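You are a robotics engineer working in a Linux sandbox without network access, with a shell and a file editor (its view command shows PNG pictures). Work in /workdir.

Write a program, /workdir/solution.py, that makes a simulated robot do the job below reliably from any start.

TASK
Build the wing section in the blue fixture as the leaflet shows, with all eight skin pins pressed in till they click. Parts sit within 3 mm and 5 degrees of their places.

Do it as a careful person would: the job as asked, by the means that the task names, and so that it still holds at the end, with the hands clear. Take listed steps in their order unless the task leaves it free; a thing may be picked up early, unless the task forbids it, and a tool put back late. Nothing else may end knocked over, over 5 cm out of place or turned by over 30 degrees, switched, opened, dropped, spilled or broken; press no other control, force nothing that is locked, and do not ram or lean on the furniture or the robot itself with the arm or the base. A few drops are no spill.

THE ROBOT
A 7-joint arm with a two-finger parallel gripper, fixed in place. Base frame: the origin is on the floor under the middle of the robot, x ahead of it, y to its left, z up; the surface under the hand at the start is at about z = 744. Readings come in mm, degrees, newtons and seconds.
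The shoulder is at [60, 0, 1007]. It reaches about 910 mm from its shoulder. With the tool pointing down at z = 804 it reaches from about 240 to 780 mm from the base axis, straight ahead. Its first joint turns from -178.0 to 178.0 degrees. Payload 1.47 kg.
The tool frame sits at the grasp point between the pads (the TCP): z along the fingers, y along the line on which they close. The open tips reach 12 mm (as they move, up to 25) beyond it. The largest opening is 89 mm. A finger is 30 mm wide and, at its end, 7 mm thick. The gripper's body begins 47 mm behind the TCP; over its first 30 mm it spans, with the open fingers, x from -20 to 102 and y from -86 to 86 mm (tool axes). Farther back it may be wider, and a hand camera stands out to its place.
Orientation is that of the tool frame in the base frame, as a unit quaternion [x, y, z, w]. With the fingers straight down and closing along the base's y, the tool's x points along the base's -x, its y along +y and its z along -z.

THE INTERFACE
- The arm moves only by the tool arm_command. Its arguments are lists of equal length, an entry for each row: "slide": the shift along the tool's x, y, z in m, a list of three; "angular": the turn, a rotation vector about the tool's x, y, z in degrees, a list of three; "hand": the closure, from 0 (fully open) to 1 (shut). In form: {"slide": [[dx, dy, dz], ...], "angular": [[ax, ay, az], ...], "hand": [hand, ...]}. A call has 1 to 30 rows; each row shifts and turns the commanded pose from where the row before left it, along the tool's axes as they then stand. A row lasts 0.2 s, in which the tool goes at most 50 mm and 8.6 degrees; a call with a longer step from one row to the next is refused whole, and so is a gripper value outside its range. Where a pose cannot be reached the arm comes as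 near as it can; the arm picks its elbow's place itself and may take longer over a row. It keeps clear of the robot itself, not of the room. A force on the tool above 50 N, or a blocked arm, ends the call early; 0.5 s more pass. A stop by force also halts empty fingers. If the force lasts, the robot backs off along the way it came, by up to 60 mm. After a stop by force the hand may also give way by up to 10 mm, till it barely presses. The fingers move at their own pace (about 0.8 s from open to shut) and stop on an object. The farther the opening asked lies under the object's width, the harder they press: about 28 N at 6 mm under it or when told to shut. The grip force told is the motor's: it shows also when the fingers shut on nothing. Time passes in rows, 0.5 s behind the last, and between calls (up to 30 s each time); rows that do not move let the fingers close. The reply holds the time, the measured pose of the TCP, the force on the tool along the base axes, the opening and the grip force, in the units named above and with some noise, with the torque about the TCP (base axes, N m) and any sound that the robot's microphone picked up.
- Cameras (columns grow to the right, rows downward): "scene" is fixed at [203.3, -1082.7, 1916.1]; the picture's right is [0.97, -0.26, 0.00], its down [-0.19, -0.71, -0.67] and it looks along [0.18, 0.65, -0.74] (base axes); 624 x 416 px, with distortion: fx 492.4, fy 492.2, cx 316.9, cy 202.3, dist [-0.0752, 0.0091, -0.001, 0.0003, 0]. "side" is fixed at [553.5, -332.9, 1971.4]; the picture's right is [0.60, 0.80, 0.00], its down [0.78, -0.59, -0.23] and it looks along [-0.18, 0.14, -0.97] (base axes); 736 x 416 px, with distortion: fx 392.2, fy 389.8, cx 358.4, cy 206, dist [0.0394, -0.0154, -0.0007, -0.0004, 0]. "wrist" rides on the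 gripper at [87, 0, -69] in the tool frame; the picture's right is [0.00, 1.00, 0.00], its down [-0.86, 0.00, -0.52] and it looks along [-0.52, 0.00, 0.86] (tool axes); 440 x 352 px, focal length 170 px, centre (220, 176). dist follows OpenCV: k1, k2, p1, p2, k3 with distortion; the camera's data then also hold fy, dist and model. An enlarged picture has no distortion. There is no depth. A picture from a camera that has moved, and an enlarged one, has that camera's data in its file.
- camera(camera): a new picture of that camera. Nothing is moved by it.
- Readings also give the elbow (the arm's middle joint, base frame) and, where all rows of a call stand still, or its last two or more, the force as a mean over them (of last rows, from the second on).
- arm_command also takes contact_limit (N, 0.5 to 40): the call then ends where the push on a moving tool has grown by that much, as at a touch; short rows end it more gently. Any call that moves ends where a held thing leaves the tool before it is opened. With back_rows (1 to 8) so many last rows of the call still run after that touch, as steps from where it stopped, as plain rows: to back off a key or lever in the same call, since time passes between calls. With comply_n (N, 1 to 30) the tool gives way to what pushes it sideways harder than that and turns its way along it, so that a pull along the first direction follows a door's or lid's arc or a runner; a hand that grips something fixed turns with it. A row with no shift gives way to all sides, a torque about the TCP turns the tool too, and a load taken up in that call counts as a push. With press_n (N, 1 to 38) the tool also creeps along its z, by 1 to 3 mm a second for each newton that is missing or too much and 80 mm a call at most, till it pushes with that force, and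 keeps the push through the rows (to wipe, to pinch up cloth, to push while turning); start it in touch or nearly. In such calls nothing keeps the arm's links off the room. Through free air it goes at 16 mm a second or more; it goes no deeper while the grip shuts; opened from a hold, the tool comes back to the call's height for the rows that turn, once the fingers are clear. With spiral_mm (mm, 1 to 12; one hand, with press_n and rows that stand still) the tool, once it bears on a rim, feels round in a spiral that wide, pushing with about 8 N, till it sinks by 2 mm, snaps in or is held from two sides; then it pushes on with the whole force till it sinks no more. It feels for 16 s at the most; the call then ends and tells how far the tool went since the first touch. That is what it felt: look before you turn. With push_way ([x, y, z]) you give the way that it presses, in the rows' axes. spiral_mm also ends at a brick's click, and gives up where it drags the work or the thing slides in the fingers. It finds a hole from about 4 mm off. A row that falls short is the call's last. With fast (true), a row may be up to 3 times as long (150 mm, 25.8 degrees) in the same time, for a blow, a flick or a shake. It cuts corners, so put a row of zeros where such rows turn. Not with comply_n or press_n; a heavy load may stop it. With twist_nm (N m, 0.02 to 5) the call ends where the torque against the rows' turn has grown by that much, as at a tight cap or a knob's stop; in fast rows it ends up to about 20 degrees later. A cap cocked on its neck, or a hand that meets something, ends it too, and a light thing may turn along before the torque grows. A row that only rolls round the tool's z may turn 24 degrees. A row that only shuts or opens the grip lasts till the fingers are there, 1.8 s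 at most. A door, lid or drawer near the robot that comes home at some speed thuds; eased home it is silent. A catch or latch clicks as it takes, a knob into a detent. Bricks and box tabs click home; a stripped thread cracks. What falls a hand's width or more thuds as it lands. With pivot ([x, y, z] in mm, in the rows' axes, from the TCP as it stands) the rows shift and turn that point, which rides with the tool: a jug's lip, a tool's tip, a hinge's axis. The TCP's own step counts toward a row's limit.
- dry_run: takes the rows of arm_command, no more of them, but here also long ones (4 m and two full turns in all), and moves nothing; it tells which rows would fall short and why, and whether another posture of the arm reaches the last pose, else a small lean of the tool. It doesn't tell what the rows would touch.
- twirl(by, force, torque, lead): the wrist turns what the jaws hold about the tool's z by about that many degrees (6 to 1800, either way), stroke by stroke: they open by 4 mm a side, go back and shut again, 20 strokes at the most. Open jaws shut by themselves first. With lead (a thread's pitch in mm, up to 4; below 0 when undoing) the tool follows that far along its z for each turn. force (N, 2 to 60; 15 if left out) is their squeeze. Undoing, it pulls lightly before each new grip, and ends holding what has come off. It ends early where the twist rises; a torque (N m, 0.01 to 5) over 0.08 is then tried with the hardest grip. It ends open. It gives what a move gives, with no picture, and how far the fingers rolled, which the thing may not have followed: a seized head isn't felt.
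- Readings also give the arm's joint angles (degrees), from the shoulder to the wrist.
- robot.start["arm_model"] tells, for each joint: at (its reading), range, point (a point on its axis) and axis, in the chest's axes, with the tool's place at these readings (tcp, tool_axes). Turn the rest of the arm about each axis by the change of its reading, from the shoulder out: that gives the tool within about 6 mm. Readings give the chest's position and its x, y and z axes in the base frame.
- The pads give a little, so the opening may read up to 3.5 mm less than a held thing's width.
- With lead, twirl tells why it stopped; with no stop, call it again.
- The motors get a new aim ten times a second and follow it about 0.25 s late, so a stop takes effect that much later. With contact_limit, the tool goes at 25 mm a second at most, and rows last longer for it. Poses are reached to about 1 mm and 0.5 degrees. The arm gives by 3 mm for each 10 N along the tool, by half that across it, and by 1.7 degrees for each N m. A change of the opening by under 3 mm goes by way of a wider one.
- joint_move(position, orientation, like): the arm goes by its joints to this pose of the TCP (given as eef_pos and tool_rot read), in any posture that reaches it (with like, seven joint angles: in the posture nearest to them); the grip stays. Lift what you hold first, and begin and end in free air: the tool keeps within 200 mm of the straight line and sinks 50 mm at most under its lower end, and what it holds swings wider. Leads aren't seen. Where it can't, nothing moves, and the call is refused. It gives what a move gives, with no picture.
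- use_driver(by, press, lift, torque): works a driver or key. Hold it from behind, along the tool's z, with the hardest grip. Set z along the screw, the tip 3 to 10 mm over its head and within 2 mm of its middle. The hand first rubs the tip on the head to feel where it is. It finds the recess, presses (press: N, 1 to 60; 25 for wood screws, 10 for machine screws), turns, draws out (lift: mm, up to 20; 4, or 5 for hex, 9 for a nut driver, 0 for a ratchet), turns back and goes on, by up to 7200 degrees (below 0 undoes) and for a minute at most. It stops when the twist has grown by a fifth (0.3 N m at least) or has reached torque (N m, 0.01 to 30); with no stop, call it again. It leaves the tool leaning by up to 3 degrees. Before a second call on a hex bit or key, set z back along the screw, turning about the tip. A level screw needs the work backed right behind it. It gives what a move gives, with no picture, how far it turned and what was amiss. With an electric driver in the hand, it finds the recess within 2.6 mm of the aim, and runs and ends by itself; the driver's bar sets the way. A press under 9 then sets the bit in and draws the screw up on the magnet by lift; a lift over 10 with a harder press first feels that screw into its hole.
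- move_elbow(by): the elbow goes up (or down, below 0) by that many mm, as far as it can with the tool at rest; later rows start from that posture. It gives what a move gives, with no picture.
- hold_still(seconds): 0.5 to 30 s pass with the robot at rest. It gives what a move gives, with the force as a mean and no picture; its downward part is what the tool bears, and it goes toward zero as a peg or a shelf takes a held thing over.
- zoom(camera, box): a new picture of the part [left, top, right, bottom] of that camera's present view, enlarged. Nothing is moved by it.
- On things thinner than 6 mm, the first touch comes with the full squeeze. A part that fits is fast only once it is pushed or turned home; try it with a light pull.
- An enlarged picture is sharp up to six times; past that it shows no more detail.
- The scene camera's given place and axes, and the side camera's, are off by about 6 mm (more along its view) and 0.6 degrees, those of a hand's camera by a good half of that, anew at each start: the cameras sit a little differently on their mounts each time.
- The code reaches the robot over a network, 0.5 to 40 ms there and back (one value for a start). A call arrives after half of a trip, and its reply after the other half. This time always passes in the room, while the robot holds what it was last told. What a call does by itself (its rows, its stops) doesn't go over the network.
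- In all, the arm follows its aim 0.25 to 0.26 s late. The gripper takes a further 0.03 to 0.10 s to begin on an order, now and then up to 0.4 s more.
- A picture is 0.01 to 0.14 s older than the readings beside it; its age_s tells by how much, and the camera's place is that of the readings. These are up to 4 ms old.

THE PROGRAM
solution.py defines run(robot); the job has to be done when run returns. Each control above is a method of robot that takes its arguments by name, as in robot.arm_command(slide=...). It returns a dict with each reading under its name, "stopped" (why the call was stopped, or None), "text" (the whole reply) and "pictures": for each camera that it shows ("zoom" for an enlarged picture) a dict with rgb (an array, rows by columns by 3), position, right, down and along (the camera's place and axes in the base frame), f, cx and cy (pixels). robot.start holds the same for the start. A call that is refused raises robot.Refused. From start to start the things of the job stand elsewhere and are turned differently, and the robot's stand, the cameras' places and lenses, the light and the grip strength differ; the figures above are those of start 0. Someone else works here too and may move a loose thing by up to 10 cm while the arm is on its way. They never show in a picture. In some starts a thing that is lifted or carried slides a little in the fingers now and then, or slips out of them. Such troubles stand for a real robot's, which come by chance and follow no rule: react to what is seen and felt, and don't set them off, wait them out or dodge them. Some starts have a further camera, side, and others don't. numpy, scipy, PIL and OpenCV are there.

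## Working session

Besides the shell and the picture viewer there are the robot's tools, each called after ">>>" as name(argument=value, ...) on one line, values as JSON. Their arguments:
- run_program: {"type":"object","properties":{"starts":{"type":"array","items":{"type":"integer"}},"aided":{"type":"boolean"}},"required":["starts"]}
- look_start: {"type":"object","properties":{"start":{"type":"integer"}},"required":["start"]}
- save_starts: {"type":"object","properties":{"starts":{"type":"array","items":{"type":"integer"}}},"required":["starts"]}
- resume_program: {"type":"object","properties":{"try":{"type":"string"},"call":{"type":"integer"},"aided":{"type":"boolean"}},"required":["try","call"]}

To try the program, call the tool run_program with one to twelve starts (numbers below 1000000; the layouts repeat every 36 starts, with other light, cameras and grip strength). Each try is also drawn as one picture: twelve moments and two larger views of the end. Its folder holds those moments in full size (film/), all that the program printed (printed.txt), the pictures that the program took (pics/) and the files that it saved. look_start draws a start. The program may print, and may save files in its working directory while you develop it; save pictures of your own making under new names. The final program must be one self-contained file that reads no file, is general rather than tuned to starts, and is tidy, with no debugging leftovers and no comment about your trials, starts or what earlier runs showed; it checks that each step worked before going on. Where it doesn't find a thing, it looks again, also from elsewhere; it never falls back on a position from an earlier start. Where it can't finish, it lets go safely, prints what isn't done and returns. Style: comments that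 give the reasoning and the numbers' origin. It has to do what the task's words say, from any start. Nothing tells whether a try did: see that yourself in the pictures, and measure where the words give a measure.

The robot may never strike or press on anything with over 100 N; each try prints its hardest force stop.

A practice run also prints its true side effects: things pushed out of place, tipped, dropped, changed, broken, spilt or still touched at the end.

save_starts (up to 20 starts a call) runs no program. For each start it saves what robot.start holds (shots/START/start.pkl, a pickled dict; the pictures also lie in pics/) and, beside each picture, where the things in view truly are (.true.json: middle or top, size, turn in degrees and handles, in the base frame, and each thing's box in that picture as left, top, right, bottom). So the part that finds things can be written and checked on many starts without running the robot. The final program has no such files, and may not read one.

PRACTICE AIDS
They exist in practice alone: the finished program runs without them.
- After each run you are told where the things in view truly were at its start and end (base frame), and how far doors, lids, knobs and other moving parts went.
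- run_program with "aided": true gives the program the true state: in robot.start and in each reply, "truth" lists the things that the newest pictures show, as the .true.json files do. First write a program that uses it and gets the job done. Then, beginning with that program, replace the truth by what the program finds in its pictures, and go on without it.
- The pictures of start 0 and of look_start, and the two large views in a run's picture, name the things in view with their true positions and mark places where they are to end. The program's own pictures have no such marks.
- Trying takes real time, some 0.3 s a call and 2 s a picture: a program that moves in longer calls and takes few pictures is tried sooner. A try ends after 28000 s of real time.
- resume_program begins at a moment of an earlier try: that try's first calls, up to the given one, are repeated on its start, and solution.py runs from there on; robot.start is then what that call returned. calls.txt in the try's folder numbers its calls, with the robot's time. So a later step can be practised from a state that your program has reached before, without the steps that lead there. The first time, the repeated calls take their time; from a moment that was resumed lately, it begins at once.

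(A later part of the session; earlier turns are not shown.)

```bash
cd /workdir && sed -n 180,450p solution.py
```

```text
STATIONS = (-96, -48, 0, 48, 96)  # the combs' slots
HOLES = (-72, -24, 24, 72)  # the pin holes along a spar
PLATE = [("blue", box(-109.6, 131.6, -149.5, 149.5, -12, 0))]
PLATE += [("blue", prism([(s * 123.2, 0), (s * 148, 0), (s * 148, 50), (s * 125.9, 50), (s * 123.2, 47.3)], 0, -31.9, 31.9))
          for s in (-1, 1)]
TEETH = [("grey", prism([(a, 0), (b, 0), (b, 8), (b - 1.3, 11.8), (a + 1.3, 11.8), (a, 8)], 0, x - 7.9, x + 7.9))
         for x in (-60, 60)
         for a, b in zip((-115,) + tuple(y + 3.7 for y in STATIONS), tuple(y - 3.7 for y in STATIONS) + (115,))]
FIXTURE = Shape(PLATE + TEETH + [(None, box(-39, -29, -116, 116, 0, 7))], step=5)


def notch(x, half, floor):
    """A notch in a rib's top edge, with its lead-in chamfers, from tail to nose."""
    return [(x + half + 1.45, 50), (x + half, 48), (x + half, floor), (x - half, floor), (x - half, 48), (x - half - 1.45, 50)]


RIB_OUTLINE = ([(-102.8, 16), (-99.8, 6.7), (-94.6, 1.9), (-88, 0), (-39.6, 0), (-39.6, 8.7), (-28.4, 8.7), (-28.4, 0),
                (127.8, 0), (127.8, 5), (117, 17), (103, 29.5), (85.6, 42.2)]
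               + notch(60, 7.5, 32) + notch(20, 6.4, 38) + notch(-20, 6.4, 38) + notch(-60, 7.5, 32)
               + [(-81.7, 45.8), (-94, 36.9), (-100.8, 25.8)])
RIB_HOLES = ((-84, 20.7, 8.4), (0, 21, 10.3), (39, 21, 10.3), (90, 17, 8.4))
RIB_BODY = [("green", prism(RIB_OUTLINE, 1, -2.95, 2.95))]
RIB_BODY += [("green", mark(circle(*hole, n=12), 1, 2.95 * s, s)) for hole in RIB_HOLES for s in (-1, 1)]

SPAR_SLOTS = [(x + dx, z) for x in STATIONS for dx, z in ((-3.5, 0), (-3.5, 18), (3.5, 18), (3.5, 0))]
SPAR_OUTLINE = [(-122, 36), (-122, 0)] + SPAR_SLOTS + [(122, 0), (122, 36)]
SPAR_BODY = [("polished", prism(SPAR_OUTLINE, 1, -7.05, 7.05))]
SPAR_BODY += [("polished", mark(circle(x, 0, 2.5, 8), 2, 36)) for x in HOLES]

STRINGER_BODY = [("gold", box(-122, 122, -6, 6, -6, 6))]

SKIN_OUTLINE = [(s * x, s * y) for s in (-1, 1)
                for x, y in ((122, -69), (122, -18), (148, -12), (148, 12), (122, 18), (122, 69))]
SKIN_BODY = [("white", prism(SKIN_OUTLINE, 2, 0, 3)), ("red", prism(circle(0, 0, 10.9), 2, 3, 27))]
SKIN_BODY += [("white", mark(circle(x, y, 2.6, 8), 2, 3)) for x in HOLES for y in (-60, 60)]
SKIN_BODY += [("white", mark(circle(x, 0, 3.5, 10), 2, 3)) for x in (-136, 136)]

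# A pin's origin is its shoulder, which ends up on the skin.
PIN_BODY = [("grey", cone(-13.9, -10.8, 0.7, 2)), ("grey", cone(-10.8, 0, 2, 2)), ("orange", cone(0, 26.1, 5.95, 5.95, 20)),
            ("orange", cone(26.1, 28.1, 5.95, 4.35)), ("grey", cone(28.1, 34.1, 3, 3)), ("grey", cone(34.1, 36.7, 4.45, 4.45))]

# The rib rack and the pin bar have their origins on the bench; SLOTS and SOCKETS are what stands in them.
SLOTS = [shift(0, y, 8) for y in (-68, -34, 0, 34, 68)]
TEETH_TOP = 21.5
RACK_BODY = [("white", box(-79.6, 99.8, -83.9, 83.9, 0, 8))]
RACK_BODY += [("white", box(x - 7.9, x + 7.9, max(y - 13.5, -84), min(y + 13.5, 84), 8, TEETH_TOP))
              for x in (-60, 80) for y in (-85, -51, -17, 17, 51, 85)]
SOCKETS = [shift(36 * (i - 3.5), 0, 20.3) for i in range(8)]
BAR_BODY = [("white", box(-146, 146, -14, 14, 0, 20.3))]
RACK, BAR = Shape(RACK_BODY), Shape(BAR_BODY)
BENCH = Shape([(None, box(-1500, 1500, -1500, 1500, -10, 0))])
DOWELS = Shape([(None, prism(circle(0, y, 3, 8), 2, 50, 64)) for y in (-136, 136)])
# The leaflet's board, 420 x 300, leans back by 30 degrees from its front edge (the origin).
STAND = Shape([("white", prism([(0, 0), (0, 5), (148, 266), (175, 266), (175, 0)], 1, -210, 210))], step=10)


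def tip_depth(gap):
    """How far the finger tips reach beyond the TCP: they swing on 55 mm links, from 25 to 12 when wide open."""
    return np.sqrt(55 ** 2 - (gap / 2 - 8.85) ** 2) - 30


@lru_cache(maxsize=None)
def hand_shape(gap):
    """The gripper in the tool's frame: the body, the box on its back, the wrist, the finger plates and their links."""
    g, tip, wide = gap / 2, tip_depth(gap), 53 + 0.37 * gap
    pieces = [box(-30, 30, -wide, wide, -90, -47), box(-38, 38, -wide, wide, -160, -90), box(-53, 0, -17, 17, -113, -76),
              box(-50, 50, -50, 50, -300, -160)]
    # Lines across the broad faces, so that a standing pin can't get in between the edges unnoticed.
    lines = [(10, wide, -47), (20, wide, -47), (53, 17, -88), (53, 17, -100)] + [(30, wide, z) for z in (-58, -69, -80)]
    pieces += [mark(rectangle(x, y), 2, z) for x, y, z in lines + [(38, wide, z) for z in range(-150, -90, 12)]]
    link = [(g, tip - 7), (g + 13.5, tip - 7), (g + 14, tip - 35), (g + 18, tip - 48), (wide, -47), (g, -47)]
    for s in (-1, 1):
        pieces += [box(-15.5, 15.5, s * g, s * (g + 7.5), tip - 40, tip), prism([(s * y, z) for y, z in link], 0, -10, 10)]
    return Shape([("black", piece) for piece in pieces], step=3)


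CAMERA_HOUSING = Shape([("black", box(70, 102, -25, 25, -100, -58))], step=6)


def hand_points(T, gap):
    """Points all over the hand at the pose T, to test its room with."""
    return apply(T, np.vstack([hand_shape(round(gap)).points, CAMERA_HOUSING.points]))


def fingers_down(width=0):
    """The tool's pose with the tips at the origin, when the fingers are that far apart."""
    return turn("x", 180) @ shift(z=-tip_depth(width))


class Grip:
    """A way to hold a part: the tool's pose T in the part's frame, and the width between the pads."""

    def __init__(self, T, width, cost, sink=0, drag=False):
        self.T, self.width, self.cost = T, width, cost
        self.start, self.span = T, width  # the pose that the open hand comes to, and what lies between its fingers
        self.sink = sink  # it goes this much deeper if nothing stops it
        self.drag = drag  # too weak or too far off balance to lift the part
        self.way = None  # the heading in which a poke pushes
        self.topple = False  # it holds the part upside down, only to lay it on its side


def top_grips(x, floor, yaw, width, cost, tilts=(0, 10, -10, 20, -20, 30, -30), drag=False):
    """Grips from above: the pads are at x along the part and reach down to the height `floor`.

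    The camera is on the part's +x side before the turn by yaw. Tilted grips reach farther.
    """
    return [Grip(shift(x, 0, floor + 15.5 * abs(np.sin(np.radians(tilt)))) @ turn("z", yaw) @ turn("y", tilt)
                 @ fingers_down(width), width, cost, drag=drag) for tilt in tilts]


def rolled_grips(x, top, width, cost, most, tilts):
    """Grips that come down at an angle to a part's sides and turn it about its bottom edge as they shut.

    They stand up a part that leans; the pads slide readily, as their friction cone is only about 20 degrees wide.
    The open tips must pass the top edge by `overlap`.
    """
    grips = []
    for roll, overlap in ((12, 22), (12, 14), (22, 14), (30, 12), (30, 7), (40, 12), (40, 7)):
        if roll > most:
            break
        span = width * np.cos(np.radians(roll)) + 2 * top * np.sin(np.radians(roll))
        floor = top * np.cos(np.radians(roll)) - overlap - (25 - tip_depth(span + 7))
        for yaw, side in ((0, 1), (0, -1), (180, 1), (180, -1)):
            for grip in top_grips(x, floor, yaw, width, cost + roll / 6 + 12 / overlap + (yaw > 0) * np.sign(x) / 2, tilts):
                grip.start, grip.span = turn("x", side * roll) @ grip.T, span
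                grips.append(grip)
    return grips


def corner_grip(T, tilt, width, cost):
    """A grip for a part that has fallen over with T's x axis down; the pads' corners reach down to T's origin.

    The fingers lean by `tilt` from the part's own vertical, so they can both take it and stand it up.
    """
    return Grip(T @ turn("y", -tilt) @ shift(-15.5) @ turn("z", 180) @ fingers_down(width), width, cost, sink=2)


DRAG_TILTS = (0, 25, -25, 45, -45)  # a hand that leans far draws in what lies at the end of its reach


def side_grips(x, half, width, cost, tilts=(0, 25, -25), drag=False):
    """Grips across the height of a part that lies on its side, the tips 1 mm short of the bench."""
    return [Grip(shift(0, 0, width / 2) @ turn("x", 90 * s) @ grip.T, width, cost, drag=drag)
            for s in (1, -1) for yaw in (0, 180) for grip in top_grips(x, 1 - half, yaw, width, cost, tilts)]


def bottom_grips(places, top, floors, width):
    """Grips on the bottom edge of a part that has landed on its top."""
    over, grips = shift(z=top) @ turn("x", 180), []
    for x, cost in places:
        grips += [grip for floor in floors for yaw in (0, 180)
                  for grip in top_grips(x, floor, yaw, width, cost + floor / 20, (0, 20, -20))]
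        grips += rolled_grips(x, top, width, cost + 1, 40, (0, 15, -15))
    for grip in grips:
        grip.T, grip.start, grip.topple = over @ grip.T, over @ grip.start, True
    return grips


def pokes(part):
    """Not grips at all, but places beside a part from which the shut fingers can push it.

    Leaning over it they draw in what is out of reach; with a corner they push a pin along what it has rolled against.
    """
    points, grips = apply(part.T, part.kind.shape.points[::2]), []
    for yaw in range(0, 360, 15):
        at = shift(*part.middle()[:2], points[:, 2].min() + 2) @ turn("z", heading(part.T[:, part.kind.axis]) + yaw)
        x, y, z = apply(inv(at), points).T
        ahead, rear = abs(y) < 22, np.argmin(x)
        if x[ahead].min() > -35:
            options = [(shift(np.min((x - z * np.tan(np.radians(tilt)))[ahead]) - 7, aside), tilt)
                       for tilt in (0, 20, 35, 50) for aside in ((0, y[rear] + 9, y[rear] - 9) if part.kind is PIN else (0,))]
        else:  # from its end a long part goes straight only before the flat of a finger
            options = [(shift(x[rear] - 19) @ turn("z", side) @ shift(back), tilt)
                       for side in (90, -90) for back in (15, 5) for tilt in (0, 20, 35) if yaw % 180 == 0]
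        if part.kind is PIN:
            options += [(shift(x[rear] - 19, y[rear] + side * lap) @ turn("z", 90 * side), 0)
                        for side in (1, -1) for lap in (2, 5)]
        for corner, tilt in options:
            grips.append(corner_grip(inv(part.T) @ at @ corner, -tilt, 0, 9 + 3 * (x[ahead].min() < -35)))
            grips[-1].sink, grips[-1].drag, grips[-1].way = 0, True, heading(at[:, 0])
    return grips


class Kind:
    """What the program knows about one sort of part."""

    def __init__(self, name, body, colour, grips, handles, seats, turns, lead, top, early=0.0, rolls=(0,), axis=0, step=3.0):
        self.name, self.shape, self.colour = name, Shape(body, step), colour
        self.grips = grips  # to put it in with
        self.handles = handles  # only to move it about on the bench
        self.seats = seats  # in the fixture's frame
        self.turns = [turn("z", a) for a in turns]  # turns about the vertical that leave it the same
        self.rolls, self.axis = rolls, axis  # the same about its long axis (0: x, 2: z)
        self.lead = lead  # from first meeting its guides to its seat
        self.top = top  # where it can be pressed on
        self.early = early  # it stands by itself this far above its seat and can be pushed home from there
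        self.proof = 0.5 if axis else 0.6  # a fit that scores more is real; a pin's few edge points score less
        self.middle = self.shape.points[self.shape.colours == colour].mean(0)
        self.ridge = np.array([(x, 0, top) for x in (range(-100, 101, 2) if axis == 0 else [0])])


def rib_kind():
    """Held 25 mm behind its middle, a rib shows its tail to the camera. Lying flat, it can be held by the middle tooth."""
    grips = [grip for x, floor, cost in ((25, 24, 0), (5, 24, 1), (45, 24, 1), (-15, 24, 1.5), (-40, 24, 2), (25, 39, 3),
                                         (-15, 39, 4), (70, 14, 4), (-78, 14, 5), (100, 8, 7))
             for yaw in (0, 180) for grip in top_grips(x, floor, yaw, 6, cost + yaw / 180)]
    grips += [grip for x, top, cost in ((25, 50, 0), (0, 50, 0.5), (-25, 50, 1), (-85, 42, 4), (100, 36, 6))
              for grip in rolled_grips(x, top, 6, cost + 1, 22, (0, 15, -15))]
    grips += [corner_grip(shift(0, s * depth, 39.5 + (5 + depth) * np.tan(np.radians(tilt))) @ turn("z", 90 * s),
                          tilt, 27.2, cost)
              for s in (1, -1) for depth, tilt, cost in ((2, 30, 2), (2, 40, 2.5), (0, 50, 4.5))]
    handles = [grip for x in (10, 0, 25, -15, 40, -30, 54, -44, 68, -58) for grip in side_grips(x, 3, 50, ((x - 10) / 25) ** 2)]
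    handles += bottom_grips([(x, abs(x - 10) / 25) for x in (10, 35, -15, 60, -55, 85, -75)], 50, (24, 39), 6)
    return Kind("rib", RIB_BODY, "green", grips, handles, [shift(0, y, 0) for y in STATIONS], (0,), lead=12, top=50)


def spar_kind():
    """At 24 mm from the middle the fingers go down between two ribs and the camera sees the spar's end.

    From about 70 mm off the middle its weight begins to turn it between the pads.
    """
    grips = [grip for x in range(-78, 79, 6) for floor in (10, 19) for s in (1, -1)
             for grip in top_grips(x, floor, 90 - 90 * s, 14, (x / 40) ** 2 + (s * x < 20) + (floor - 10) / 10)]
    grips += [grip for x in (-72, -48, -24, 0, 24, 48, 72)
              for grip in rolled_grips(x, 36, 14, (x / 40) ** 2, 40, (0, 15, -15, 30, -30))]
    handles = [grip for x in (0, 24, -24, 48, -48) for grip in side_grips(x, 7, 36, (x / 24) ** 2)]
    handles += bottom_grips([(x, (x / 40) ** 2) for x in (0, 24, -24, 66, -66)], 36, (19, 26), 14)
    handles += [grip for x in (-124, -110, -90, -70, 70, 90, 110, 124)
                for grip in side_grips(x, 7, 36, 6 + abs(x) / 50, DRAG_TILTS, drag=True)]
    handles += [grip for x in (-112, -96, -48, 0, 48, 96, 112) for floor in (10, 29) for yaw in (0, 180)
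                for grip in top_grips(x, floor, yaw, 14, abs(x) / 50 + floor / 15, DRAG_TILTS, drag=True)]
    return Kind("spar", SPAR_BODY, "polished", grips, handles, [shift(x, 0, 14) @ turn("z", 90) for x in (60, -60)], (0, 180),
                lead=36, top=36, early=20)


def stringer_kind():
    grips = [grip for x in (-78, -66, -48, -24, 0, 24, 48, 66, 78) for s in (1, -1)
             for grip in top_grips(x, -3.5, 90 - 90 * s, 12, (x / 50) ** 2 + 2 * (s * x < 20))]
    handles = [grip for x in (-124, -112, -96, -48, 0, 48, 96, 112, 124) for floor in (-3.5, 3) for yaw in (0, 180)
               for grip in top_grips(x, floor, yaw, 12, abs(x) / 50 + 3 * (floor > 0), DRAG_TILTS, drag=True)]
    return Kind("stringer", STRINGER_BODY, "gold", grips, handles, [shift(x, 0, 44) @ turn("z", 90) for x in (20, -20)],
                (0, 180), lead=12, top=6, rolls=(0, 90, 180, 270))


def skin_kind():
    grips = [grip for yaw in range(0, 360, 30) for grip in top_grips(0, 7, yaw, 22, 0.5 * (yaw % 180 > 0))]
    return Kind("skin", SKIN_BODY, "white", grips, [], [shift(0, 0, 50) @ turn("z", 90)], (0, 180), lead=14, top=3, step=4)


def pin_kind():
    grips = [grip for yaw in range(0, 360, 45) for grip in top_grips(0, 5, yaw, 12, 0)]
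    grips += [corner_grip(shift(5, 0, z), tilt, 12, 2) for tilt, z in ((30, 17), (40, 20))]
    # One that has rolled against something is taken near one end, or between both ends by the edge of the pads.
    ways = [(x, 0, 0, 0, 12, abs(x - 13) / 8) for x in (13, 24, 2, 33, -7)] + [(-19, 0, 0, 0, 4, 5), (47, 0, 0, 0, 9, 5)]
    ways += [(11.5, y, 90 + skew, 0, 51, 4 + abs(y) / 4 + abs(skew) / 5)
             for y in (0, 7, -7, 10, -10, 13, -13) for skew in (0, 12, -12)]
    ways += [(12, 0, yaw, tilt, width, cost) for yaw, width, cost in ((0, 12, 0), (90, 51, 4)) for tilt in (25, -25, 45, -45)]
    handles = [Grip(turn("y", -90) @ shift(x, y, -5) @ turn("z", yaw + half) @ turn("y", tilt) @ shift(-15.5 * np.sign(tilt))
                    @ fingers_down(width), width, cost) for x, y, yaw, tilt, width, cost in ways for half in (0, 180)]
    return Kind("pin", PIN_BODY, "orange", grips, handles, [shift(x, y, 53) for y in HOLES[::-1] for x in (60, -60)],
                range(0, 360, 45), lead=14, top=37, early=4, rolls=range(0, 360, 2), axis=2, step=1.5)


# In the leaflet's order.
STEPS = RIB, SPAR, STRINGER, SKIN, PIN = rib_kind(), spar_kind(), stringer_kind(), skin_kind(), pin_kind()


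# ---------------------------------------------------------------- pictures

WOOD = np.array([0.20, -0.26])  # the bench top's ln(R/G) and ln(B/G) under neutral light
```

>>> run_program(starts=[460,461,462,463,464,465,466,467,468,469,470,471])

```text
start 460: the program ran to its end; ended at 605 s after 465 calls; force stops 0; side effects: none; picture: runs/041_start460/film.png
truly, at the start (base frame, mm): wing rib middle [452.0, 388.0, 773.0], turned -90.0 degrees; wing rib middle [452.0, 354.0, 773.0], turned -90.0 degrees; wing rib middle [452.0, 320.0, 773.0], turned -90.0 degrees; wing rib middle [452.0, 286.0, 773.0], turned -90.0 degrees; wing rib middle [452.0, 252.0, 773.0], turned -90.0 degrees; wing spar middle [473.0, -123.0, 758.0], turned 9.0 degrees; stringer middle [539.0, 454.0, 746.0], turned -17.0 degrees; wing spar middle [681.0, -328.0, 758.0], turned -67.0 degrees; stringer middle [511.0, 547.0, 746.0], turned 8.0 degrees; skin panel middle [426.0, -259.0, 754.0], turned 8.0 degrees; skin pin middle [324.0, -402.0, 771.0], turned 0.0 degrees; skin pin middle [360.0, -402.0, 771.0], turned 0.0 degrees; skin pin middle [396.0, -402.0, 771.0], turned 0.0 degrees; skin pin middle [432.0, -402.0, 771.0], turned 0.0 degrees; skin pin middle [468.0, -402.0, 771.0], turned 0.0 degrees; skin pin middle [504.0, -402.0, 771.0], turned 0.0 degrees
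truly, at the end (base frame, mm): wing rib middle [462.0, 151.0, 777.0], turned -90.0 degrees; wing rib middle [462.0, 103.0, 777.0], turned -90.0 degrees; wing rib middle [462.0, 55.0, 777.0], turned -90.0 degrees; wing rib middle [462.0, 7.0, 777.0], turned -90.0 degrees; wing rib middle [462.0, -41.0, 777.0], turned -90.0 degrees; wing spar middle [390.0, 55.0, 784.0], turned 90.0 degrees; stringer middle [470.0, 54.0, 796.0], turned 90.0 degrees; wing spar middle [510.0, 55.0, 784.0], turned -90.0 degrees; stringer middle [430.0, 55.0, 796.0], turned -90.0 degrees; skin panel middle [450.0, 55.0, 817.0], turned 90.0 degrees; skin pin middle [390.0, -17.0, 817.0], turned 45.0 degrees; skin pin middle [510.0, -17.0, 816.0], turned 45.0 degrees; skin pin middle [510.0, 31.0, 817.0], turned 45.0 degrees; skin pin middle [390.0, 127.0, 817.0], turned 45.0 degrees; skin pin middle [510.0, 127.0, 816.0], turned 45.0 degrees; skin pin middle [510.0, 79.0, 817.0], turned 45.0 degrees
Trying again: stopped on the way: the held thing left the tool; the commanded pose is now the measured one
The wing section is built and all eight pins are home.

start 461: the program ran to its end; ended at 535 s after 409 calls; force stops 0; side effects: none; picture: runs/041_start461/film.png
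truly, at the start (base frame, mm): wing rib middle [152.0, 559.0, 773.0], turned -45.0 degrees; wing rib middle [176.0, 535.0, 773.0], turned -45.0 degrees; wing rib middle [200.0, 511.0, 773.0], turned -45.0 degrees; wing rib middle [224.0, 487.0, 773.0], turned -45.0 degrees; wing rib middle [248.0, 463.0, 773.0], turned -45.0 degrees; wing spar middle [270.0, 240.0, 758.0], turned -56.0 degrees; stringer middle [90.0, 568.0, 746.0], turned 51.0 degrees; wing spar middle [517.0, 177.0, 758.0], turned 51.0 degrees; stringer middle [107.0, 700.0, 746.0], turned 53.0 degrees; skin panel middle [689.0, 132.0, 754.0], turned 44.0 degrees; skin pin middle [619.0, -91.0, 771.0], turned 45.0 degrees; skin pin middle [645.0, -65.0, 771.0], turned 45.0 degrees; skin pin middle [670.0, -40.0, 771.0], turned 45.0 degrees; skin pin middle [696.0, -14.0, 771.0], turned 45.0 degrees; skin pin middle [721.0, 11.0, 771.0], turned 45.0 degrees; skin pin middle [747.0, 37.0, 771.0], turned 45.0 degrees
truly, at the end (base frame, mm): wing rib middle [326.0, 399.0, 777.0], turned -45.0 degrees; wing rib middle [360.0, 365.0, 777.0], turned -45.0 degrees; wing rib middle [395.0, 331.0, 777.0], turned -45.0 degrees; wing rib middle [428.0, 297.0, 777.0], turned -45.0 degrees; wing rib middle [462.0, 263.0, 777.0], turned -45.0 degrees; wing spar middle [428.0, 364.0, 784.0], turned -45.0 degrees; stringer middle [400.0, 336.0, 796.0], turned -45.0 degrees; wing spar middle [343.0, 280.0, 784.0], turned 135.0 degrees; stringer middle [371.0, 308.0, 796.0], turned 135.0 degrees; skin panel middle [385.0, 322.0, 817.0], turned -45.0 degrees; skin pin middle [360.0, 263.0, 817.0], turned 90.0 degrees; skin pin middle [445.0, 347.0, 816.0], turned 45.0 degrees; skin pin middle [326.0, 297.0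, 817.0], turned 45.0 degrees; skin pin middle [411.0, 381.0, 817.0], turned 45.0 degrees; skin pin middle [292.0, 331.0, 817.0], turned 45.0 degrees; skin pin middle [377.0, 415.0, 817.0], turned 44.0 degrees
The wing section is built and all eight pins are home.

start 462: the program ran to its end; ended at 582 s after 445 calls; force stops 0; side effects: none; picture: runs/041_start462/film.png
truly, at the start (base frame, mm): wing rib middle [187.0, 594.0, 773.0], turned -45.0 degrees; wing rib middle [211.0, 570.0, 773.0], turned -45.0 degrees; wing rib middle [235.0, 546.0, 773.0], turned -45.0 degrees; wing rib middle [259.0, 522.0, 773.0], turned -45.0 degrees; wing rib middle [283.0, 498.0, 773.0], turned -45.0 degrees; wing spar middle [558.0, 251.0, 758.0], turned 38.0 degrees; stringer middle [190.0, 676.0, 746.0], turned 38.0 degrees; wing spar middle [632.0, 223.0, 758.0], turned 55.0 degrees; stringer middle [60.0, 699.0, 746.0], turned 65.0 degrees; skin panel middle [713.0, 136.0, 754.0], turned 46.0 degrees; skin pin middle [655.0, -55.0, 771.0], turned 45.0 degrees; skin pin middle [680.0, -30.0, 771.0], turned 45.0 degrees; skin pin middle [706.0, -4.0, 771.0], turned 45.0 degrees; skin pin middle [731.0, 21.0, 771.0], turned 45.0 degrees; skin pin middle [757.0, 47.0, 771.0], turned 45.0 degrees; skin pin middle [782.0, 72.0, 771.0], turned 45.0 degrees
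truly, at the end (base frame, mm): wing rib middle [361.0, 434.0, 777.0], turned -45.0 degrees; wing rib middle [395.0, 400.0, 777.0], turned -45.0 degrees; wing rib middle [429.0, 366.0, 777.0], turned -45.0 degrees; wing rib middle [463.0, 332.0, 777.0], turned -45.0 degrees; wing rib middle [497.0, 298.0, 777.0], turned -45.0 degrees; wing spar middle [378.0, 315.0, 784.0], turned -45.0 degrees; stringer middle [434.0, 371.0, 796.0], turned 135.0 degrees; wing spar middle [463.0, 399.0, 784.0], turned -45.0 degrees; stringer middle [406.0, 343.0, 796.0], turned 135.0 degrees; skin panel middle [420.0, 357.0, 817.0], turned -45.0 degrees; skin pin middle [361.0, 332.0, 817.0], turned 90.0 degrees; skin pin middle [446.0, 416.0, 817.0], turned 46.0 degrees; skin pin middle [327.0, 365.0, 817.0], turned 43.0 degrees; skin pin middle [412.0, 450.0, 817.0], turned 45.0 degrees; skin pin middle [395.0, 298.0, 817.0], turned 90.0 degrees; skin pin middle [480.0, 383.0, 817.0], turned 45.0 degrees
The wing section is built and all eight pins are home.

start 463: the program ran to its end; ended at 653 s after 488 calls; force stops 0; side effects: none; picture: runs/041_start463/film.png
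truly, at the start (base frame, mm): wing rib middle [402.0, 388.0, 773.0], turned -90.0 degrees; wing rib middle [402.0, 354.0, 773.0], turned -90.0 degrees; wing rib middle [402.0, 320.0, 773.0], turned -90.0 degrees; wing rib middle [402.0, 286.0, 773.0], turned -90.0 degrees; wing rib middle [402.0, 252.0, 773.0], turned -90.0 degrees; wing spar middle [388.0, -142.0, 758.0], turned 177.0 degrees; stringer middle [427.0, 429.0, 746.0], turned -5.0 degrees; wing spar middle [252.0, 16.0, 758.0], turned -94.0 degrees; stringer middle [411.0, 535.0, 746.0], turned 6.0 degrees; skin panel middle [420.0, -286.0, 754.0], turned 1.0 degrees; skin pin middle [274.0, -402.0, 771.0], turned 0.0 degrees; skin pin middle [310.0, -402.0, 771.0], turned 0.0 degrees; skin pin middle [346.0, -402.0, 771.0], turned 0.0 degrees; skin pin middle [382.0, -402.0, 771.0], turned 0.0 degrees; skin pin middle [418.0, -402.0, 771.0], turned 0.0 degrees; skin pin middle [454.0, -402.0, 771.0], turned 0.0 degrees
truly, at the end (base frame, mm): wing rib middle [413.0, 151.0, 777.0], turned -90.0 degrees; wing rib middle [413.0, 103.0, 777.0], turned -90.0 degrees; wing rib middle [413.0, 55.0, 777.0], turned -90.0 degrees; wing rib middle [413.0, 7.0, 777.0], turned -90.0 degrees; wing rib middle [412.0, -41.0, 777.0], turned -90.0 degrees; wing spar middle [460.0, 55.0, 784.0], turned -90.0 degrees; stringer middle [380.0, 55.0, 796.0], turned -90.0 degrees; wing spar middle [340.0, 55.0, 784.0], turned 90.0 degrees; stringer middle [420.0, 54.0, 796.0], turned 90.0 degrees; skin panel middle [400.0, 55.0, 817.0], turned 90.0 degrees; skin pin middle [340.0, -17.0, 817.0], turned 45.0 degrees; skin pin middle [460.0, -17.0, 817.0], turned 45.0 degrees; skin pin middle [340.0, 31.0, 817.0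], turned 45.0 degrees; skin pin middle [460.0, 31.0, 817.0], turned 45.0 degrees; skin pin middle [460.0, 79.0, 817.0], turned 45.0 degrees; skin pin middle [460.0, 127.0, 817.0], turned 49.0 degrees
Trying again: stopped on the way: the held thing left the tool; the commanded pose is now the measured one
The wing section is built and all eight pins are home.

start 464: the program ran to its end; ended at 533 s after 411 calls; force stops 0; side effects: none; picture: runs/041_start464/film.png
truly, at the start (base frame, mm): wing rib middle [452.0, 388.0, 773.0], turned -90.0 degrees; wing rib middle [452.0, 354.0, 773.0], turned -90.0 degrees; wing rib middle [452.0, 320.0, 773.0], turned -90.0 degrees; wing rib middle [452.0, 286.0, 773.0], turned -90.0 degrees; wing rib middle [452.0, 252.0, 773.0], turned -90.0 degrees; wing spar middle [437.0, -146.0, 758.0], turned -2.0 degrees; stringer middle [507.0, 462.0, 746.0], turned 11.0 degrees; wing spar middle [450.0, -179.0, 758.0], turned 0.0 degrees; stringer middle [434.0, 522.0, 746.0], turned -3.0 degrees; skin panel middle [512.0, -282.0, 754.0], turned -178.0 degrees; skin pin middle [324.0, -402.0, 771.0], turned 0.0 degrees; skin pin middle [360.0, -402.0, 771.0], turned 0.0 degrees; skin pin middle [396.0, -402.0, 771.0], turned 0.0 degrees; skin pin middle [432.0, -402.0, 771.0], turned 0.0 degrees; skin pin middle [468.0, -402.0, 771.0], turned 0.0 degrees; skin pin middle [504.0, -402.0, 771.0], turned 0.0 degrees
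truly, at the end (base frame, mm): wing rib middle [462.0, 151.0, 777.0], turned -90.0 degrees; wing rib middle [462.0, 103.0, 777.0], turned -90.0 degrees; wing rib middle [462.0, 55.0, 777.0], turned -90.0 degrees; wing rib middle [462.0, 7.0, 777.0], turned -90.0 degrees; wing rib middle [463.0, -41.0, 777.0], turned -90.0 degrees; wing spar middle [510.0, 55.0, 784.0], turned -90.0 degrees; stringer middle [470.0, 54.0, 796.0], turned 90.0 degrees; wing spar middle [390.0, 55.0, 784.0], turned 90.0 degrees; stringer middle [430.0, 55.0, 796.0], turned 90.0 degrees; skin panel middle [450.0, 55.0, 817.0], turned -90.0 degrees; skin pin middle [390.0, -17.0, 817.0], turned 45.0 degrees; skin pin middle [510.0, -17.0, 817.0], turned 45.0 degrees; skin pin middle [510.0, 31.0, 817.0], turned 45.0 degrees; skin pin middle [390.0, 127.0, 817.0], turned 45.0 degrees; skin pin middle [510.0, 127.0, 817.0], turned 45.0 degrees; skin pin middle [510.0, 79.0, 817.0], turned 45.0 degrees
The wing section is built and all eight pins are home.

start 465: the program ran to its end; ended at 883 s after 664 calls; force stops 0; side effects: none; picture: runs/041_start465/film.png
truly, at the start (base frame, mm): wing rib middle [452.0, 338.0, 773.0], turned -90.0 degrees; wing rib middle [452.0, 304.0, 773.0], turned -90.0 degrees; wing rib middle [452.0, 270.0, 773.0], turned -90.0 degrees; wing rib middle [452.0, 236.0, 773.0], turned -90.0 degrees; wing rib middle [452.0, 202.0, 773.0], turned -90.0 degrees; wing spar middle [506.0, -192.0, 758.0], turned 0.0 degrees; stringer middle [439.0, 379.0, 746.0], turned -6.0 degrees; wing spar middle [444.0, -225.0, 758.0], turned 0.0 degrees; stringer middle [447.0, 450.0, 746.0], turned 7.0 degrees; skin panel middle [419.0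, -334.0, 754.0], turned -4.0 degrees; skin pin middle [324.0, -452.0, 771.0], turned 0.0 degrees; skin pin middle [360.0, -452.0, 771.0], turned 0.0 degrees; skin pin middle [396.0, -452.0, 771.0], turned 0.0 degrees; skin pin middle [432.0, -452.0, 771.0], turned 0.0 degrees; skin pin middle [468.0, -452.0, 771.0], turned 0.0 degrees; skin pin middle [504.0, -452.0, 771.0], turned 0.0 degrees
truly, at the end (base frame, mm): wing rib middle [462.0, 101.0, 777.0], turned -90.0 degrees; wing rib middle [462.0, 53.0, 777.0], turned -90.0 degrees; wing rib middle [462.0, 5.0, 777.0], turned -90.0 degrees; wing rib middle [462.0, -43.0, 777.0], turned -90.0 degrees; wing rib middle [462.0, -91.0, 777.0], turned -90.0 degrees; wing spar middle [510.0, 5.0, 784.0], turned 90.0 degrees; stringer middle [430.0, 5.0, 796.0], turned 90.0 degrees; wing spar middle [390.0, 5.0, 784.0], turned 90.0 degrees; stringer middle [470.0, 5.0, 796.0], turned 90.0 degrees; skin panel middle [450.0, 5.0, 817.0], turned 90.0 degrees; skin pin middle [390.0, -67.0, 817.0], turned 45.0 degrees; skin pin middle [510.0, -67.0, 817.0], turned 45.0 degrees; skin pin middle [390.0, -19.0, 817.0], turned 26.0 degrees; skin pin middle [510.0, -19.0, 817.0], turned 44.0 degrees; skin pin middle [510.0, 29.0, 817.0], turned 45.0 degrees; skin pin middle [510.0, 77.0, 817.0], turned 45.0 degrees
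Trying again: the spar slipped out of the fingers
Trying again: the spar slipped out of the fingers
Trying again: the stringer slipped out of the fingers
Trying again: the stringer slipped out of the fingers
Trying again: stopped on the way: stopped in row 9: the held thing left the tool; the commanded pose is now the measured one
Trying again: stopped on the way: the held thing left the tool; the commanded pose is now the measured one
The wing section is built and all eight pins are home.

start 466: the program ran to its end; ended at 543 s after 417 calls; force stops 0; side effects: none; picture: runs/041_start466/film.png
truly, at the start (base frame, mm): wing rib middle [452.0, 338.0, 773.0], turned -90.0 degrees; wing rib middle [452.0, 304.0, 773.0], turned -90.0 degrees; wing rib middle [452.0, 270.0, 773.0], turned -90.0 degrees; wing rib middle [452.0, 236.0, 773.0], turned -90.0 degrees; wing rib middle [452.0, 202.0, 773.0], turned -90.0 degrees; wing spar middle [443.0, -196.0, 758.0], turned 12.0 degrees; stringer middle [431.0, 384.0, 746.0], turned -2.0 degrees; wing spar middle [282.0, -157.0, 758.0], turned 88.0 degrees; stringer middle [423.0, 446.0, 746.0], turned -1.0 degrees; skin panel middle [570.0, -335.0, 754.0], turned -1.0 degrees; skin pin middle [324.0, -452.0, 771.0], turned 0.0 degrees; skin pin middle [360.0, -452.0, 771.0], turned 0.0 degrees; skin pin middle [396.0, -452.0, 771.0], turned 0.0 degrees; skin pin middle [432.0, -452.0, 771.0], turned 0.0 degrees; skin pin middle [468.0, -452.0, 771.0], turned 0.0 degrees; skin pin middle [504.0, -452.0, 771.0], turned 0.0 degrees
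truly, at the end (base frame, mm): wing rib middle [463.0, 101.0, 777.0], turned -90.0 degrees; wing rib middle [463.0, 53.0, 777.0], turned -90.0 degrees; wing rib middle [463.0, 5.0, 777.0], turned -90.0 degrees; wing rib middle [462.0, -43.0, 777.0], turned -90.0 degrees; wing rib middle [462.0, -91.0, 777.0], turned -90.0 degrees; wing spar middle [510.0, 5.0, 784.0], turned 90.0 degrees; stringer middle [470.0, 4.0, 796.0], turned 90.0 degrees; wing spar middle [390.0, 6.0, 784.0], turned -90.0 degrees; stringer middle [430.0, 4.0, 796.0], turned 90.0 degrees; skin panel middle [450.0, 5.0, 817.0], turned 90.0 degrees; skin pin middle [390.0, -66.0, 817.0], turned 45.0 degrees; skin pin middle [510.0, -67.0, 817.0], turned 45.0 degrees; skin pin middle [390.0, -18.0, 817.0], turned 45.0 degrees; skin pin middle [510.0, -19.0, 817.0], turned 45.0 degrees; skin pin middle [510.0, 29.0, 817.0], turned 45.0 degrees; skin pin middle [510.0, 77.0, 817.0], turned 45.0 degrees
The wing section is built and all eight pins are home.

start 467: the program ran to its end; ended at 543 s after 419 calls; force stops 0; side effects: none; picture: runs/041_start467/film.png
truly, at the start (base frame, mm): wing rib middle [452.0, 238.0, 773.0], turned -90.0 degrees; wing rib middle [452.0, 204.0, 773.0], turned -90.0 degrees; wing rib middle [452.0, 170.0, 773.0], turned -90.0 degrees; wing rib middle [452.0, 136.0, 773.0], turned -90.0 degrees; wing rib middle [452.0, 102.0, 773.0], turned -90.0 degrees; wing spar middle [266.0, -354.0, 758.0], turned -88.0 degrees; stringer middle [407.0, 285.0, 746.0], turned -176.0 degrees; wing spar middle [419.0, -268.0, 758.0], turned -7.0 degrees; stringer middle [419.0, 396.0, 746.0], turned -30.0 degrees; skin panel middle [447.0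, -450.0, 754.0], turned -4.0 degrees; skin pin middle [324.0, -552.0, 771.0], turned 0.0 degrees; skin pin middle [360.0, -552.0, 771.0], turned 0.0 degrees; skin pin middle [396.0, -552.0, 771.0], turned 0.0 degrees; skin pin middle [432.0, -552.0, 771.0], turned 0.0 degrees; skin pin middle [468.0, -552.0, 771.0], turned 0.0 degrees; skin pin middle [504.0, -552.0, 771.0], turned 0.0 degrees
truly, at the end (base frame, mm): wing rib middle [462.0, 1.0, 777.0], turned -90.0 degrees; wing rib middle [462.0, -47.0, 777.0], turned -90.0 degrees; wing rib middle [462.0, -95.0, 777.0], turned -90.0 degrees; wing rib middle [462.0, -143.0, 777.0], turned -90.0 degrees; wing rib middle [463.0, -191.0, 777.0], turned -90.0 degrees; wing spar middle [510.0, -95.0, 784.0], turned -90.0 degrees; stringer middle [470.0, -94.0, 796.0], turned 90.0 degrees; wing spar middle [390.0, -94.0, 784.0], turned 90.0 degrees; stringer middle [430.0, -95.0, 796.0], turned -90.0 degrees; skin panel middle [450.0, -95.0, 817.0], turned -90.0 degrees; skin pin middle [510.0, -119.0, 817.0], turned 44.0 degrees; skin pin middle [390.0, -70.0, 817.0], turned 45.0 degrees; skin pin middle [510.0, -71.0, 817.0], turned 45.0 degrees; skin pin middle [390.0, -22.0, 817.0], turned 45.0 degrees; skin pin middle [510.0, -23.0, 817.0], turned 45.0 degrees; skin pin middle [390.0, -118.0, 817.0], turned 45.0 degrees
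The wing section is built and all eight pins are home.

start 468: the program ran to its end; ended at 532 s after 413 calls; force stops 0; side effects: none; picture: runs/041_start468/film.png
truly, at the start (base frame, mm): wing rib middle [402.0, 238.0, 773.0], turned -90.0 degrees; wing rib middle [402.0, 204.0, 773.0], turned -90.0 degrees; wing rib middle [402.0, 170.0, 773.0], turned -90.0 degrees; wing rib middle [402.0, 136.0, 773.0], turned -90.0 degrees; wing rib middle [402.0, 102.0, 773.0], turned -90.0 degrees; wing spar middle [416.0, -267.0, 758.0], turned -4.0 degrees; stringer middle [349.0, 287.0, 746.0], turned 4.0 degrees; wing spar middle [413.0, -314.0, 758.0], turned 0.0 degrees; stringer middle [516.0, 391.0, 746.0], turned 27.0 degrees; skin panel middle [615.0, -452.0, 754.0], turned 1.0 degrees; skin pin middle [274.0, -552.0, 771.0], turned 0.0 degrees; skin pin middle [310.0, -552.0, 771.0], turned 0.0 degrees; skin pin middle [346.0, -552.0, 771.0], turned 0.0 degrees; skin pin middle [382.0, -552.0, 771.0], turned 0.0 degrees; skin pin middle [418.0, -552.0, 771.0], turned 0.0 degrees; skin pin middle [454.0, -552.0, 771.0], turned 0.0 degrees
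truly, at the end (base frame, mm): wing rib middle [412.0, 1.0, 777.0], turned -90.0 degrees; wing rib middle [413.0, -47.0, 777.0], turned -90.0 degrees; wing rib middle [413.0, -95.0, 777.0], turned -90.0 degrees; wing rib middle [412.0, -143.0, 777.0], turned -90.0 degrees; wing rib middle [413.0, -191.0, 777.0], turned -90.0 degrees; wing spar middle [340.0, -95.0, 784.0], turned -90.0 degrees; stringer middle [380.0, -96.0, 796.0], turned -90.0 degrees; wing spar middle [460.0, -95.0, 784.0], turned -90.0 degrees; stringer middle [420.0, -95.0, 796.0], turned -90.0 degrees; skin panel middle [400.0, -95.0, 817.0], turned -90.0 degrees; skin pin middle [340.0, -119.0, 817.0], turned 45.0 degrees; skin pin middle [460.0, -119.0, 817.0], turned 45.0 degrees; skin pin middle [340.0, -71.0, 816.0], turned 45.0 degrees; skin pin middle [460.0, -71.0, 817.0], turned 45.0 degrees; skin pin middle [340.0, -23.0, 817.0], turned 45.0 degrees; skin pin middle [460.0, -23.0, 817.0], turned 45.0 degrees
The wing section is built and all eight pins are home.

start 469: the program ran to its end; ended at 651 s after 507 calls; force stops 0; side effects: none; picture: runs/041_start469/film.png
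truly, at the start (base frame, mm): wing rib middle [116.0, 594.0, 773.0], turned -45.0 degrees; wing rib middle [140.0, 570.0, 773.0], turned -45.0 degrees; wing rib middle [165.0, 546.0, 773.0], turned -45.0 degrees; wing rib middle [189.0, 522.0, 773.0], turned -45.0 degrees; wing rib middle [213.0, 498.0, 773.0], turned -45.0 degrees; wing spar middle [512.0, 272.0, 758.0], turned 52.0 degrees; stringer middle [117.0, 669.0, 746.0], turned 52.0 degrees; wing spar middle [338.0, 175.0, 758.0], turned -40.0 degrees; stringer middle [39.0, 710.0, 746.0], turned 47.0 degrees; skin panel middle [607.0, 149.0, 754.0], turned 44.0 degrees; skin pin middle [584.0, -55.0, 771.0], turned 45.0 degrees; skin pin middle [610.0, -30.0, 771.0], turned 45.0 degrees; skin pin middle [635.0, -4.0, 771.0], turned 45.0 degrees; skin pin middle [660.0, 21.0, 771.0], turned 45.0 degrees; skin pin middle [686.0, 47.0, 771.0], turned 45.0 degrees; skin pin middle [711.0, 72.0, 771.0], turned 45.0 degrees
truly, at the end (base frame, mm): wing rib middle [291.0, 434.0, 777.0], turned -45.0 degrees; wing rib middle [325.0, 400.0, 777.0], turned -45.0 degrees; wing rib middle [359.0, 366.0, 777.0], turned -45.0 degrees; wing rib middle [393.0, 332.0, 777.0], turned -45.0 degrees; wing rib middle [427.0, 298.0, 777.0], turned -45.0 degrees; wing spar middle [308.0, 314.0, 784.0], turned 135.0 degrees; stringer middle [364.0, 371.0, 796.0], turned 135.0 degrees; wing spar middle [392.0, 399.0, 784.0], turned -45.0 degrees; stringer middle [336.0, 343.0, 796.0], turned 135.0 degrees; skin panel middle [350.0, 357.0, 817.0], turned 135.0 degrees; skin pin middle [444.0, 349.0, 817.0], turned 90.0 degrees; skin pin middle [325.0, 298.0, 817.0], turned 45.0 degrees; skin pin middle [409.0, 382.0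, 817.0], turned 44.0 degrees; skin pin middle [291.0, 331.0, 817.0], turned 45.0 degrees; skin pin middle [375.0, 416.0, 817.0], turned 44.0 degrees; skin pin middle [256.0, 365.0, 817.0], turned 44.0 degrees
Trying again: the fingers shut to 0.0 mm, not on the stringer
Trying again: the stringer won't go into its place
The wing section is built and all eight pins are home.

start 470: the program ran to its end; ended at 729 s after 557 calls; force stops 0; side effects: none; picture: runs/041_start470/film.png
truly, at the start (base frame, mm): wing rib middle [452.0, 388.0, 773.0], turned -90.0 degrees; wing rib middle [452.0, 354.0, 773.0], turned -90.0 degrees; wing rib middle [452.0, 320.0, 773.0], turned -90.0 degrees; wing rib middle [452.0, 286.0, 773.0], turned -90.0 degrees; wing rib middle [452.0, 252.0, 773.0], turned -90.0 degrees; wing spar middle [396.0, -119.0, 758.0], turned -4.0 degrees; stringer middle [469.0, 547.0, 746.0], turned 162.0 degrees; wing spar middle [434.0, -170.0, 758.0], turned 2.0 degrees; stringer middle [535.0, 447.0, 746.0], turned -8.0 degrees; skin panel middle [440.0, -278.0, 754.0], turned -1.0 degrees; skin pin middle [324.0, -402.0, 771.0], turned 0.0 degrees; skin pin middle [360.0, -402.0, 771.0], turned 0.0 degrees; skin pin middle [396.0, -402.0, 771.0], turned 0.0 degrees; skin pin middle [432.0, -402.0, 771.0], turned 0.0 degrees; skin pin middle [468.0, -402.0, 771.0], turned 0.0 degrees; skin pin middle [504.0, -402.0, 771.0], turned 0.0 degrees
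truly, at the end (base frame, mm): wing rib middle [463.0, 151.0, 777.0], turned -90.0 degrees; wing rib middle [463.0, 103.0, 777.0], turned -90.0 degrees; wing rib middle [462.0, 55.0, 777.0], turned -90.0 degrees; wing rib middle [462.0, 7.0, 777.0], turned -90.0 degrees; wing rib middle [462.0, -41.0, 777.0], turned -90.0 degrees; wing spar middle [390.0, 55.0, 784.0], turned -90.0 degrees; stringer middle [470.0, 56.0, 796.0], turned -90.0 degrees; wing spar middle [510.0, 55.0, 784.0], turned 90.0 degrees; stringer middle [430.0, 56.0, 796.0], turned 90.0 degrees; skin panel middle [450.0, 55.0, 817.0], turned 90.0 degrees; skin pin middle [390.0, -17.0, 817.0], turned 45.0 degrees; skin pin middle [510.0, -17.0, 817.0], turned 45.0 degrees; skin pin middle [510.0, 31.0, 817.0], turned 45.0 degrees; skin pin middle [390.0, 127.0, 817.0], turned 45.0 degrees; skin pin middle [510.0, 127.0, 817.0], turned 45.0 degrees; skin pin middle [510.0, 79.0, 817.0], turned 45.0 degrees
Trying again: the rib slipped out of the fingers
Trying again: the stringer slipped out of the fingers
Trying again: stopped on the way: the held thing left the tool; the commanded pose is now the measured one
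The wing section is built and all eight pins are home.

start 471: the program ran to its end; ended at 526 s after 412 calls; force stops 0; side effects: none; picture: runs/041_start471/film.png
truly, at the start (base frame, mm): wing rib middle [402.0, 338.0, 773.0], turned -90.0 degrees; wing rib middle [402.0, 304.0, 773.0], turned -90.0 degrees; wing rib middle [402.0, 270.0, 773.0], turned -90.0 degrees; wing rib middle [402.0, 236.0, 773.0], turned -90.0 degrees; wing rib middle [402.0, 202.0, 773.0], turned -90.0 degrees; wing spar middle [441.0, -195.0, 758.0], turned 0.0 degrees; stringer middle [376.0, 483.0, 746.0], turned -11.0 degrees; wing spar middle [400.0, -229.0, 758.0], turned 0.0 degrees; stringer middle [524.0, 386.0, 746.0], turned 0.0 degrees; skin panel middle [492.0, -345.0, 754.0], turned -174.0 degrees; skin pin middle [274.0, -452.0, 771.0], turned 0.0 degrees; skin pin middle [310.0, -452.0, 771.0], turned 0.0 degrees; skin pin middle [346.0, -452.0, 771.0], turned 0.0 degrees; skin pin middle [382.0, -452.0, 771.0], turned 0.0 degrees; skin pin middle [418.0, -452.0, 771.0], turned 0.0 degrees; skin pin middle [454.0, -452.0, 771.0], turned 0.0 degrees
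truly, at the end (base frame, mm): wing rib middle [412.0, 101.0, 777.0], turned -90.0 degrees; wing rib middle [412.0, 53.0, 777.0], turned -90.0 degrees; wing rib middle [412.0, 5.0, 777.0], turned -90.0 degrees; wing rib middle [412.0, -43.0, 777.0], turned -90.0 degrees; wing rib middle [412.0, -91.0, 777.0], turned -90.0 degrees; wing spar middle [460.0, 5.0, 784.0], turned 90.0 degrees; stringer middle [380.0, 6.0, 796.0], turned 90.0 degrees; wing spar middle [340.0, 5.0, 784.0], turned 90.0 degrees; stringer middle [420.0, 6.0, 796.0], turned 90.0 degrees; skin panel middle [400.0, 5.0, 817.0], turned -90.0 degrees; skin pin middle [340.0, -67.0, 817.0], turned 45.0 degrees; skin pin middle [460.0, -67.0, 817.0], turned 45.0 degrees; skin pin middle [340.0, -19.0, 817.0], turned 45.0 degrees; skin pin middle [460.0, -19.0, 817.0], turned 45.0 degrees; skin pin middle [340.0, 29.0, 817.0], turned 46.0 degrees; skin pin middle [460.0, 29.0, 817.0], turned 45.0 degrees
The wing section is built and all eight pins are home.
```

```bash
cd /workdir && cmp solution.py old/solution_final_2100.py && echo same && cat dev/w6.py && export OMP_NUM_THREADS=1 OPENBLAS_NUM_THREADS=1 && python3 dev/w6.py 041; ls runs/041_start465; tail -5 runs/041_start465/printed.txt
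```

```text
same
# the last close-up of each of the eight holes, with the model of a pin that is home drawn over it
import sys,glob,json,cv2,numpy as np
sys.path.insert(0,'.')
from solution import *
rows=[]
for d in sorted(glob.glob(f'runs/{sys.argv[1]}_*')):
    shots=[]
    for f in sorted(glob.glob(d+'/pics/*_zoom.json')):
        j=json.load(open(f))
        if j['f']>400 and 0.6<-j['along'][2]<0.78:
            p=np.array(j['position']); a=np.array(j['along']); 
            c=np.array([j['right'],j['down'],j['along']]).T@np.array([(220-j['cx'])/j['f'],(176-j['cy'])/j['f'],1]) if 0 else None
            im=cv2.imread(f[:-4]+'png'); h,w=im.shape[:2]
            c=np.array([j['right'],j['down'],j['along']]).T@np.array([(w/2-j['cx'])/j['f'],(h/2-j['cy'])/j['f'],1])
            q=p+c*(819-p[2])/c[2]
            if 140<np.linalg.norm(q-p)<260: shots.append((q,im,f))
    last=[]
    for q,im,f in shots[::-1]:
        if all(np.linalg.norm(q-o[0])>20 for o in last) and len(last)<8: last.append((q,im,f))
    ims=[]
    for q,im,f in last[::-1]:
        h,w=im.shape[:2]; im=cv2.resize(im[h//2-h//3:h//2+h//3,w//2-w//5:w//2+w//5],(120,160)); ims.append(im)
    ims+=[np.zeros((160,120,3),np.uint8)]*(8-len(ims)); row=np.hstack(ims); cv2.putText(row,d[14:],(2,16),0,.6,(0,0,255),2); rows.append(row)
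if len(rows)%2: rows.append(rows[0]*0)
cv2.imwrite('pics/s1.png',np.vstack([np.hstack([rows[i],np.zeros((160,12,3),np.uint8),rows[i+1]]) for i in range(0,len(rows),2)]))
calls.txt
film
film.png
pics
printed.txt
solution.py
Trying again: the stringer slipped out of the fingers
Trying again: the stringer slipped out of the fingers
Trying again: stopped on the way: stopped in row 9: the held thing left the tool; the commanded pose is now the measured one
Trying again: stopped on the way: the held thing left the tool; the commanded pose is now the measured one
The wing section is built and all eight pins are home.
```

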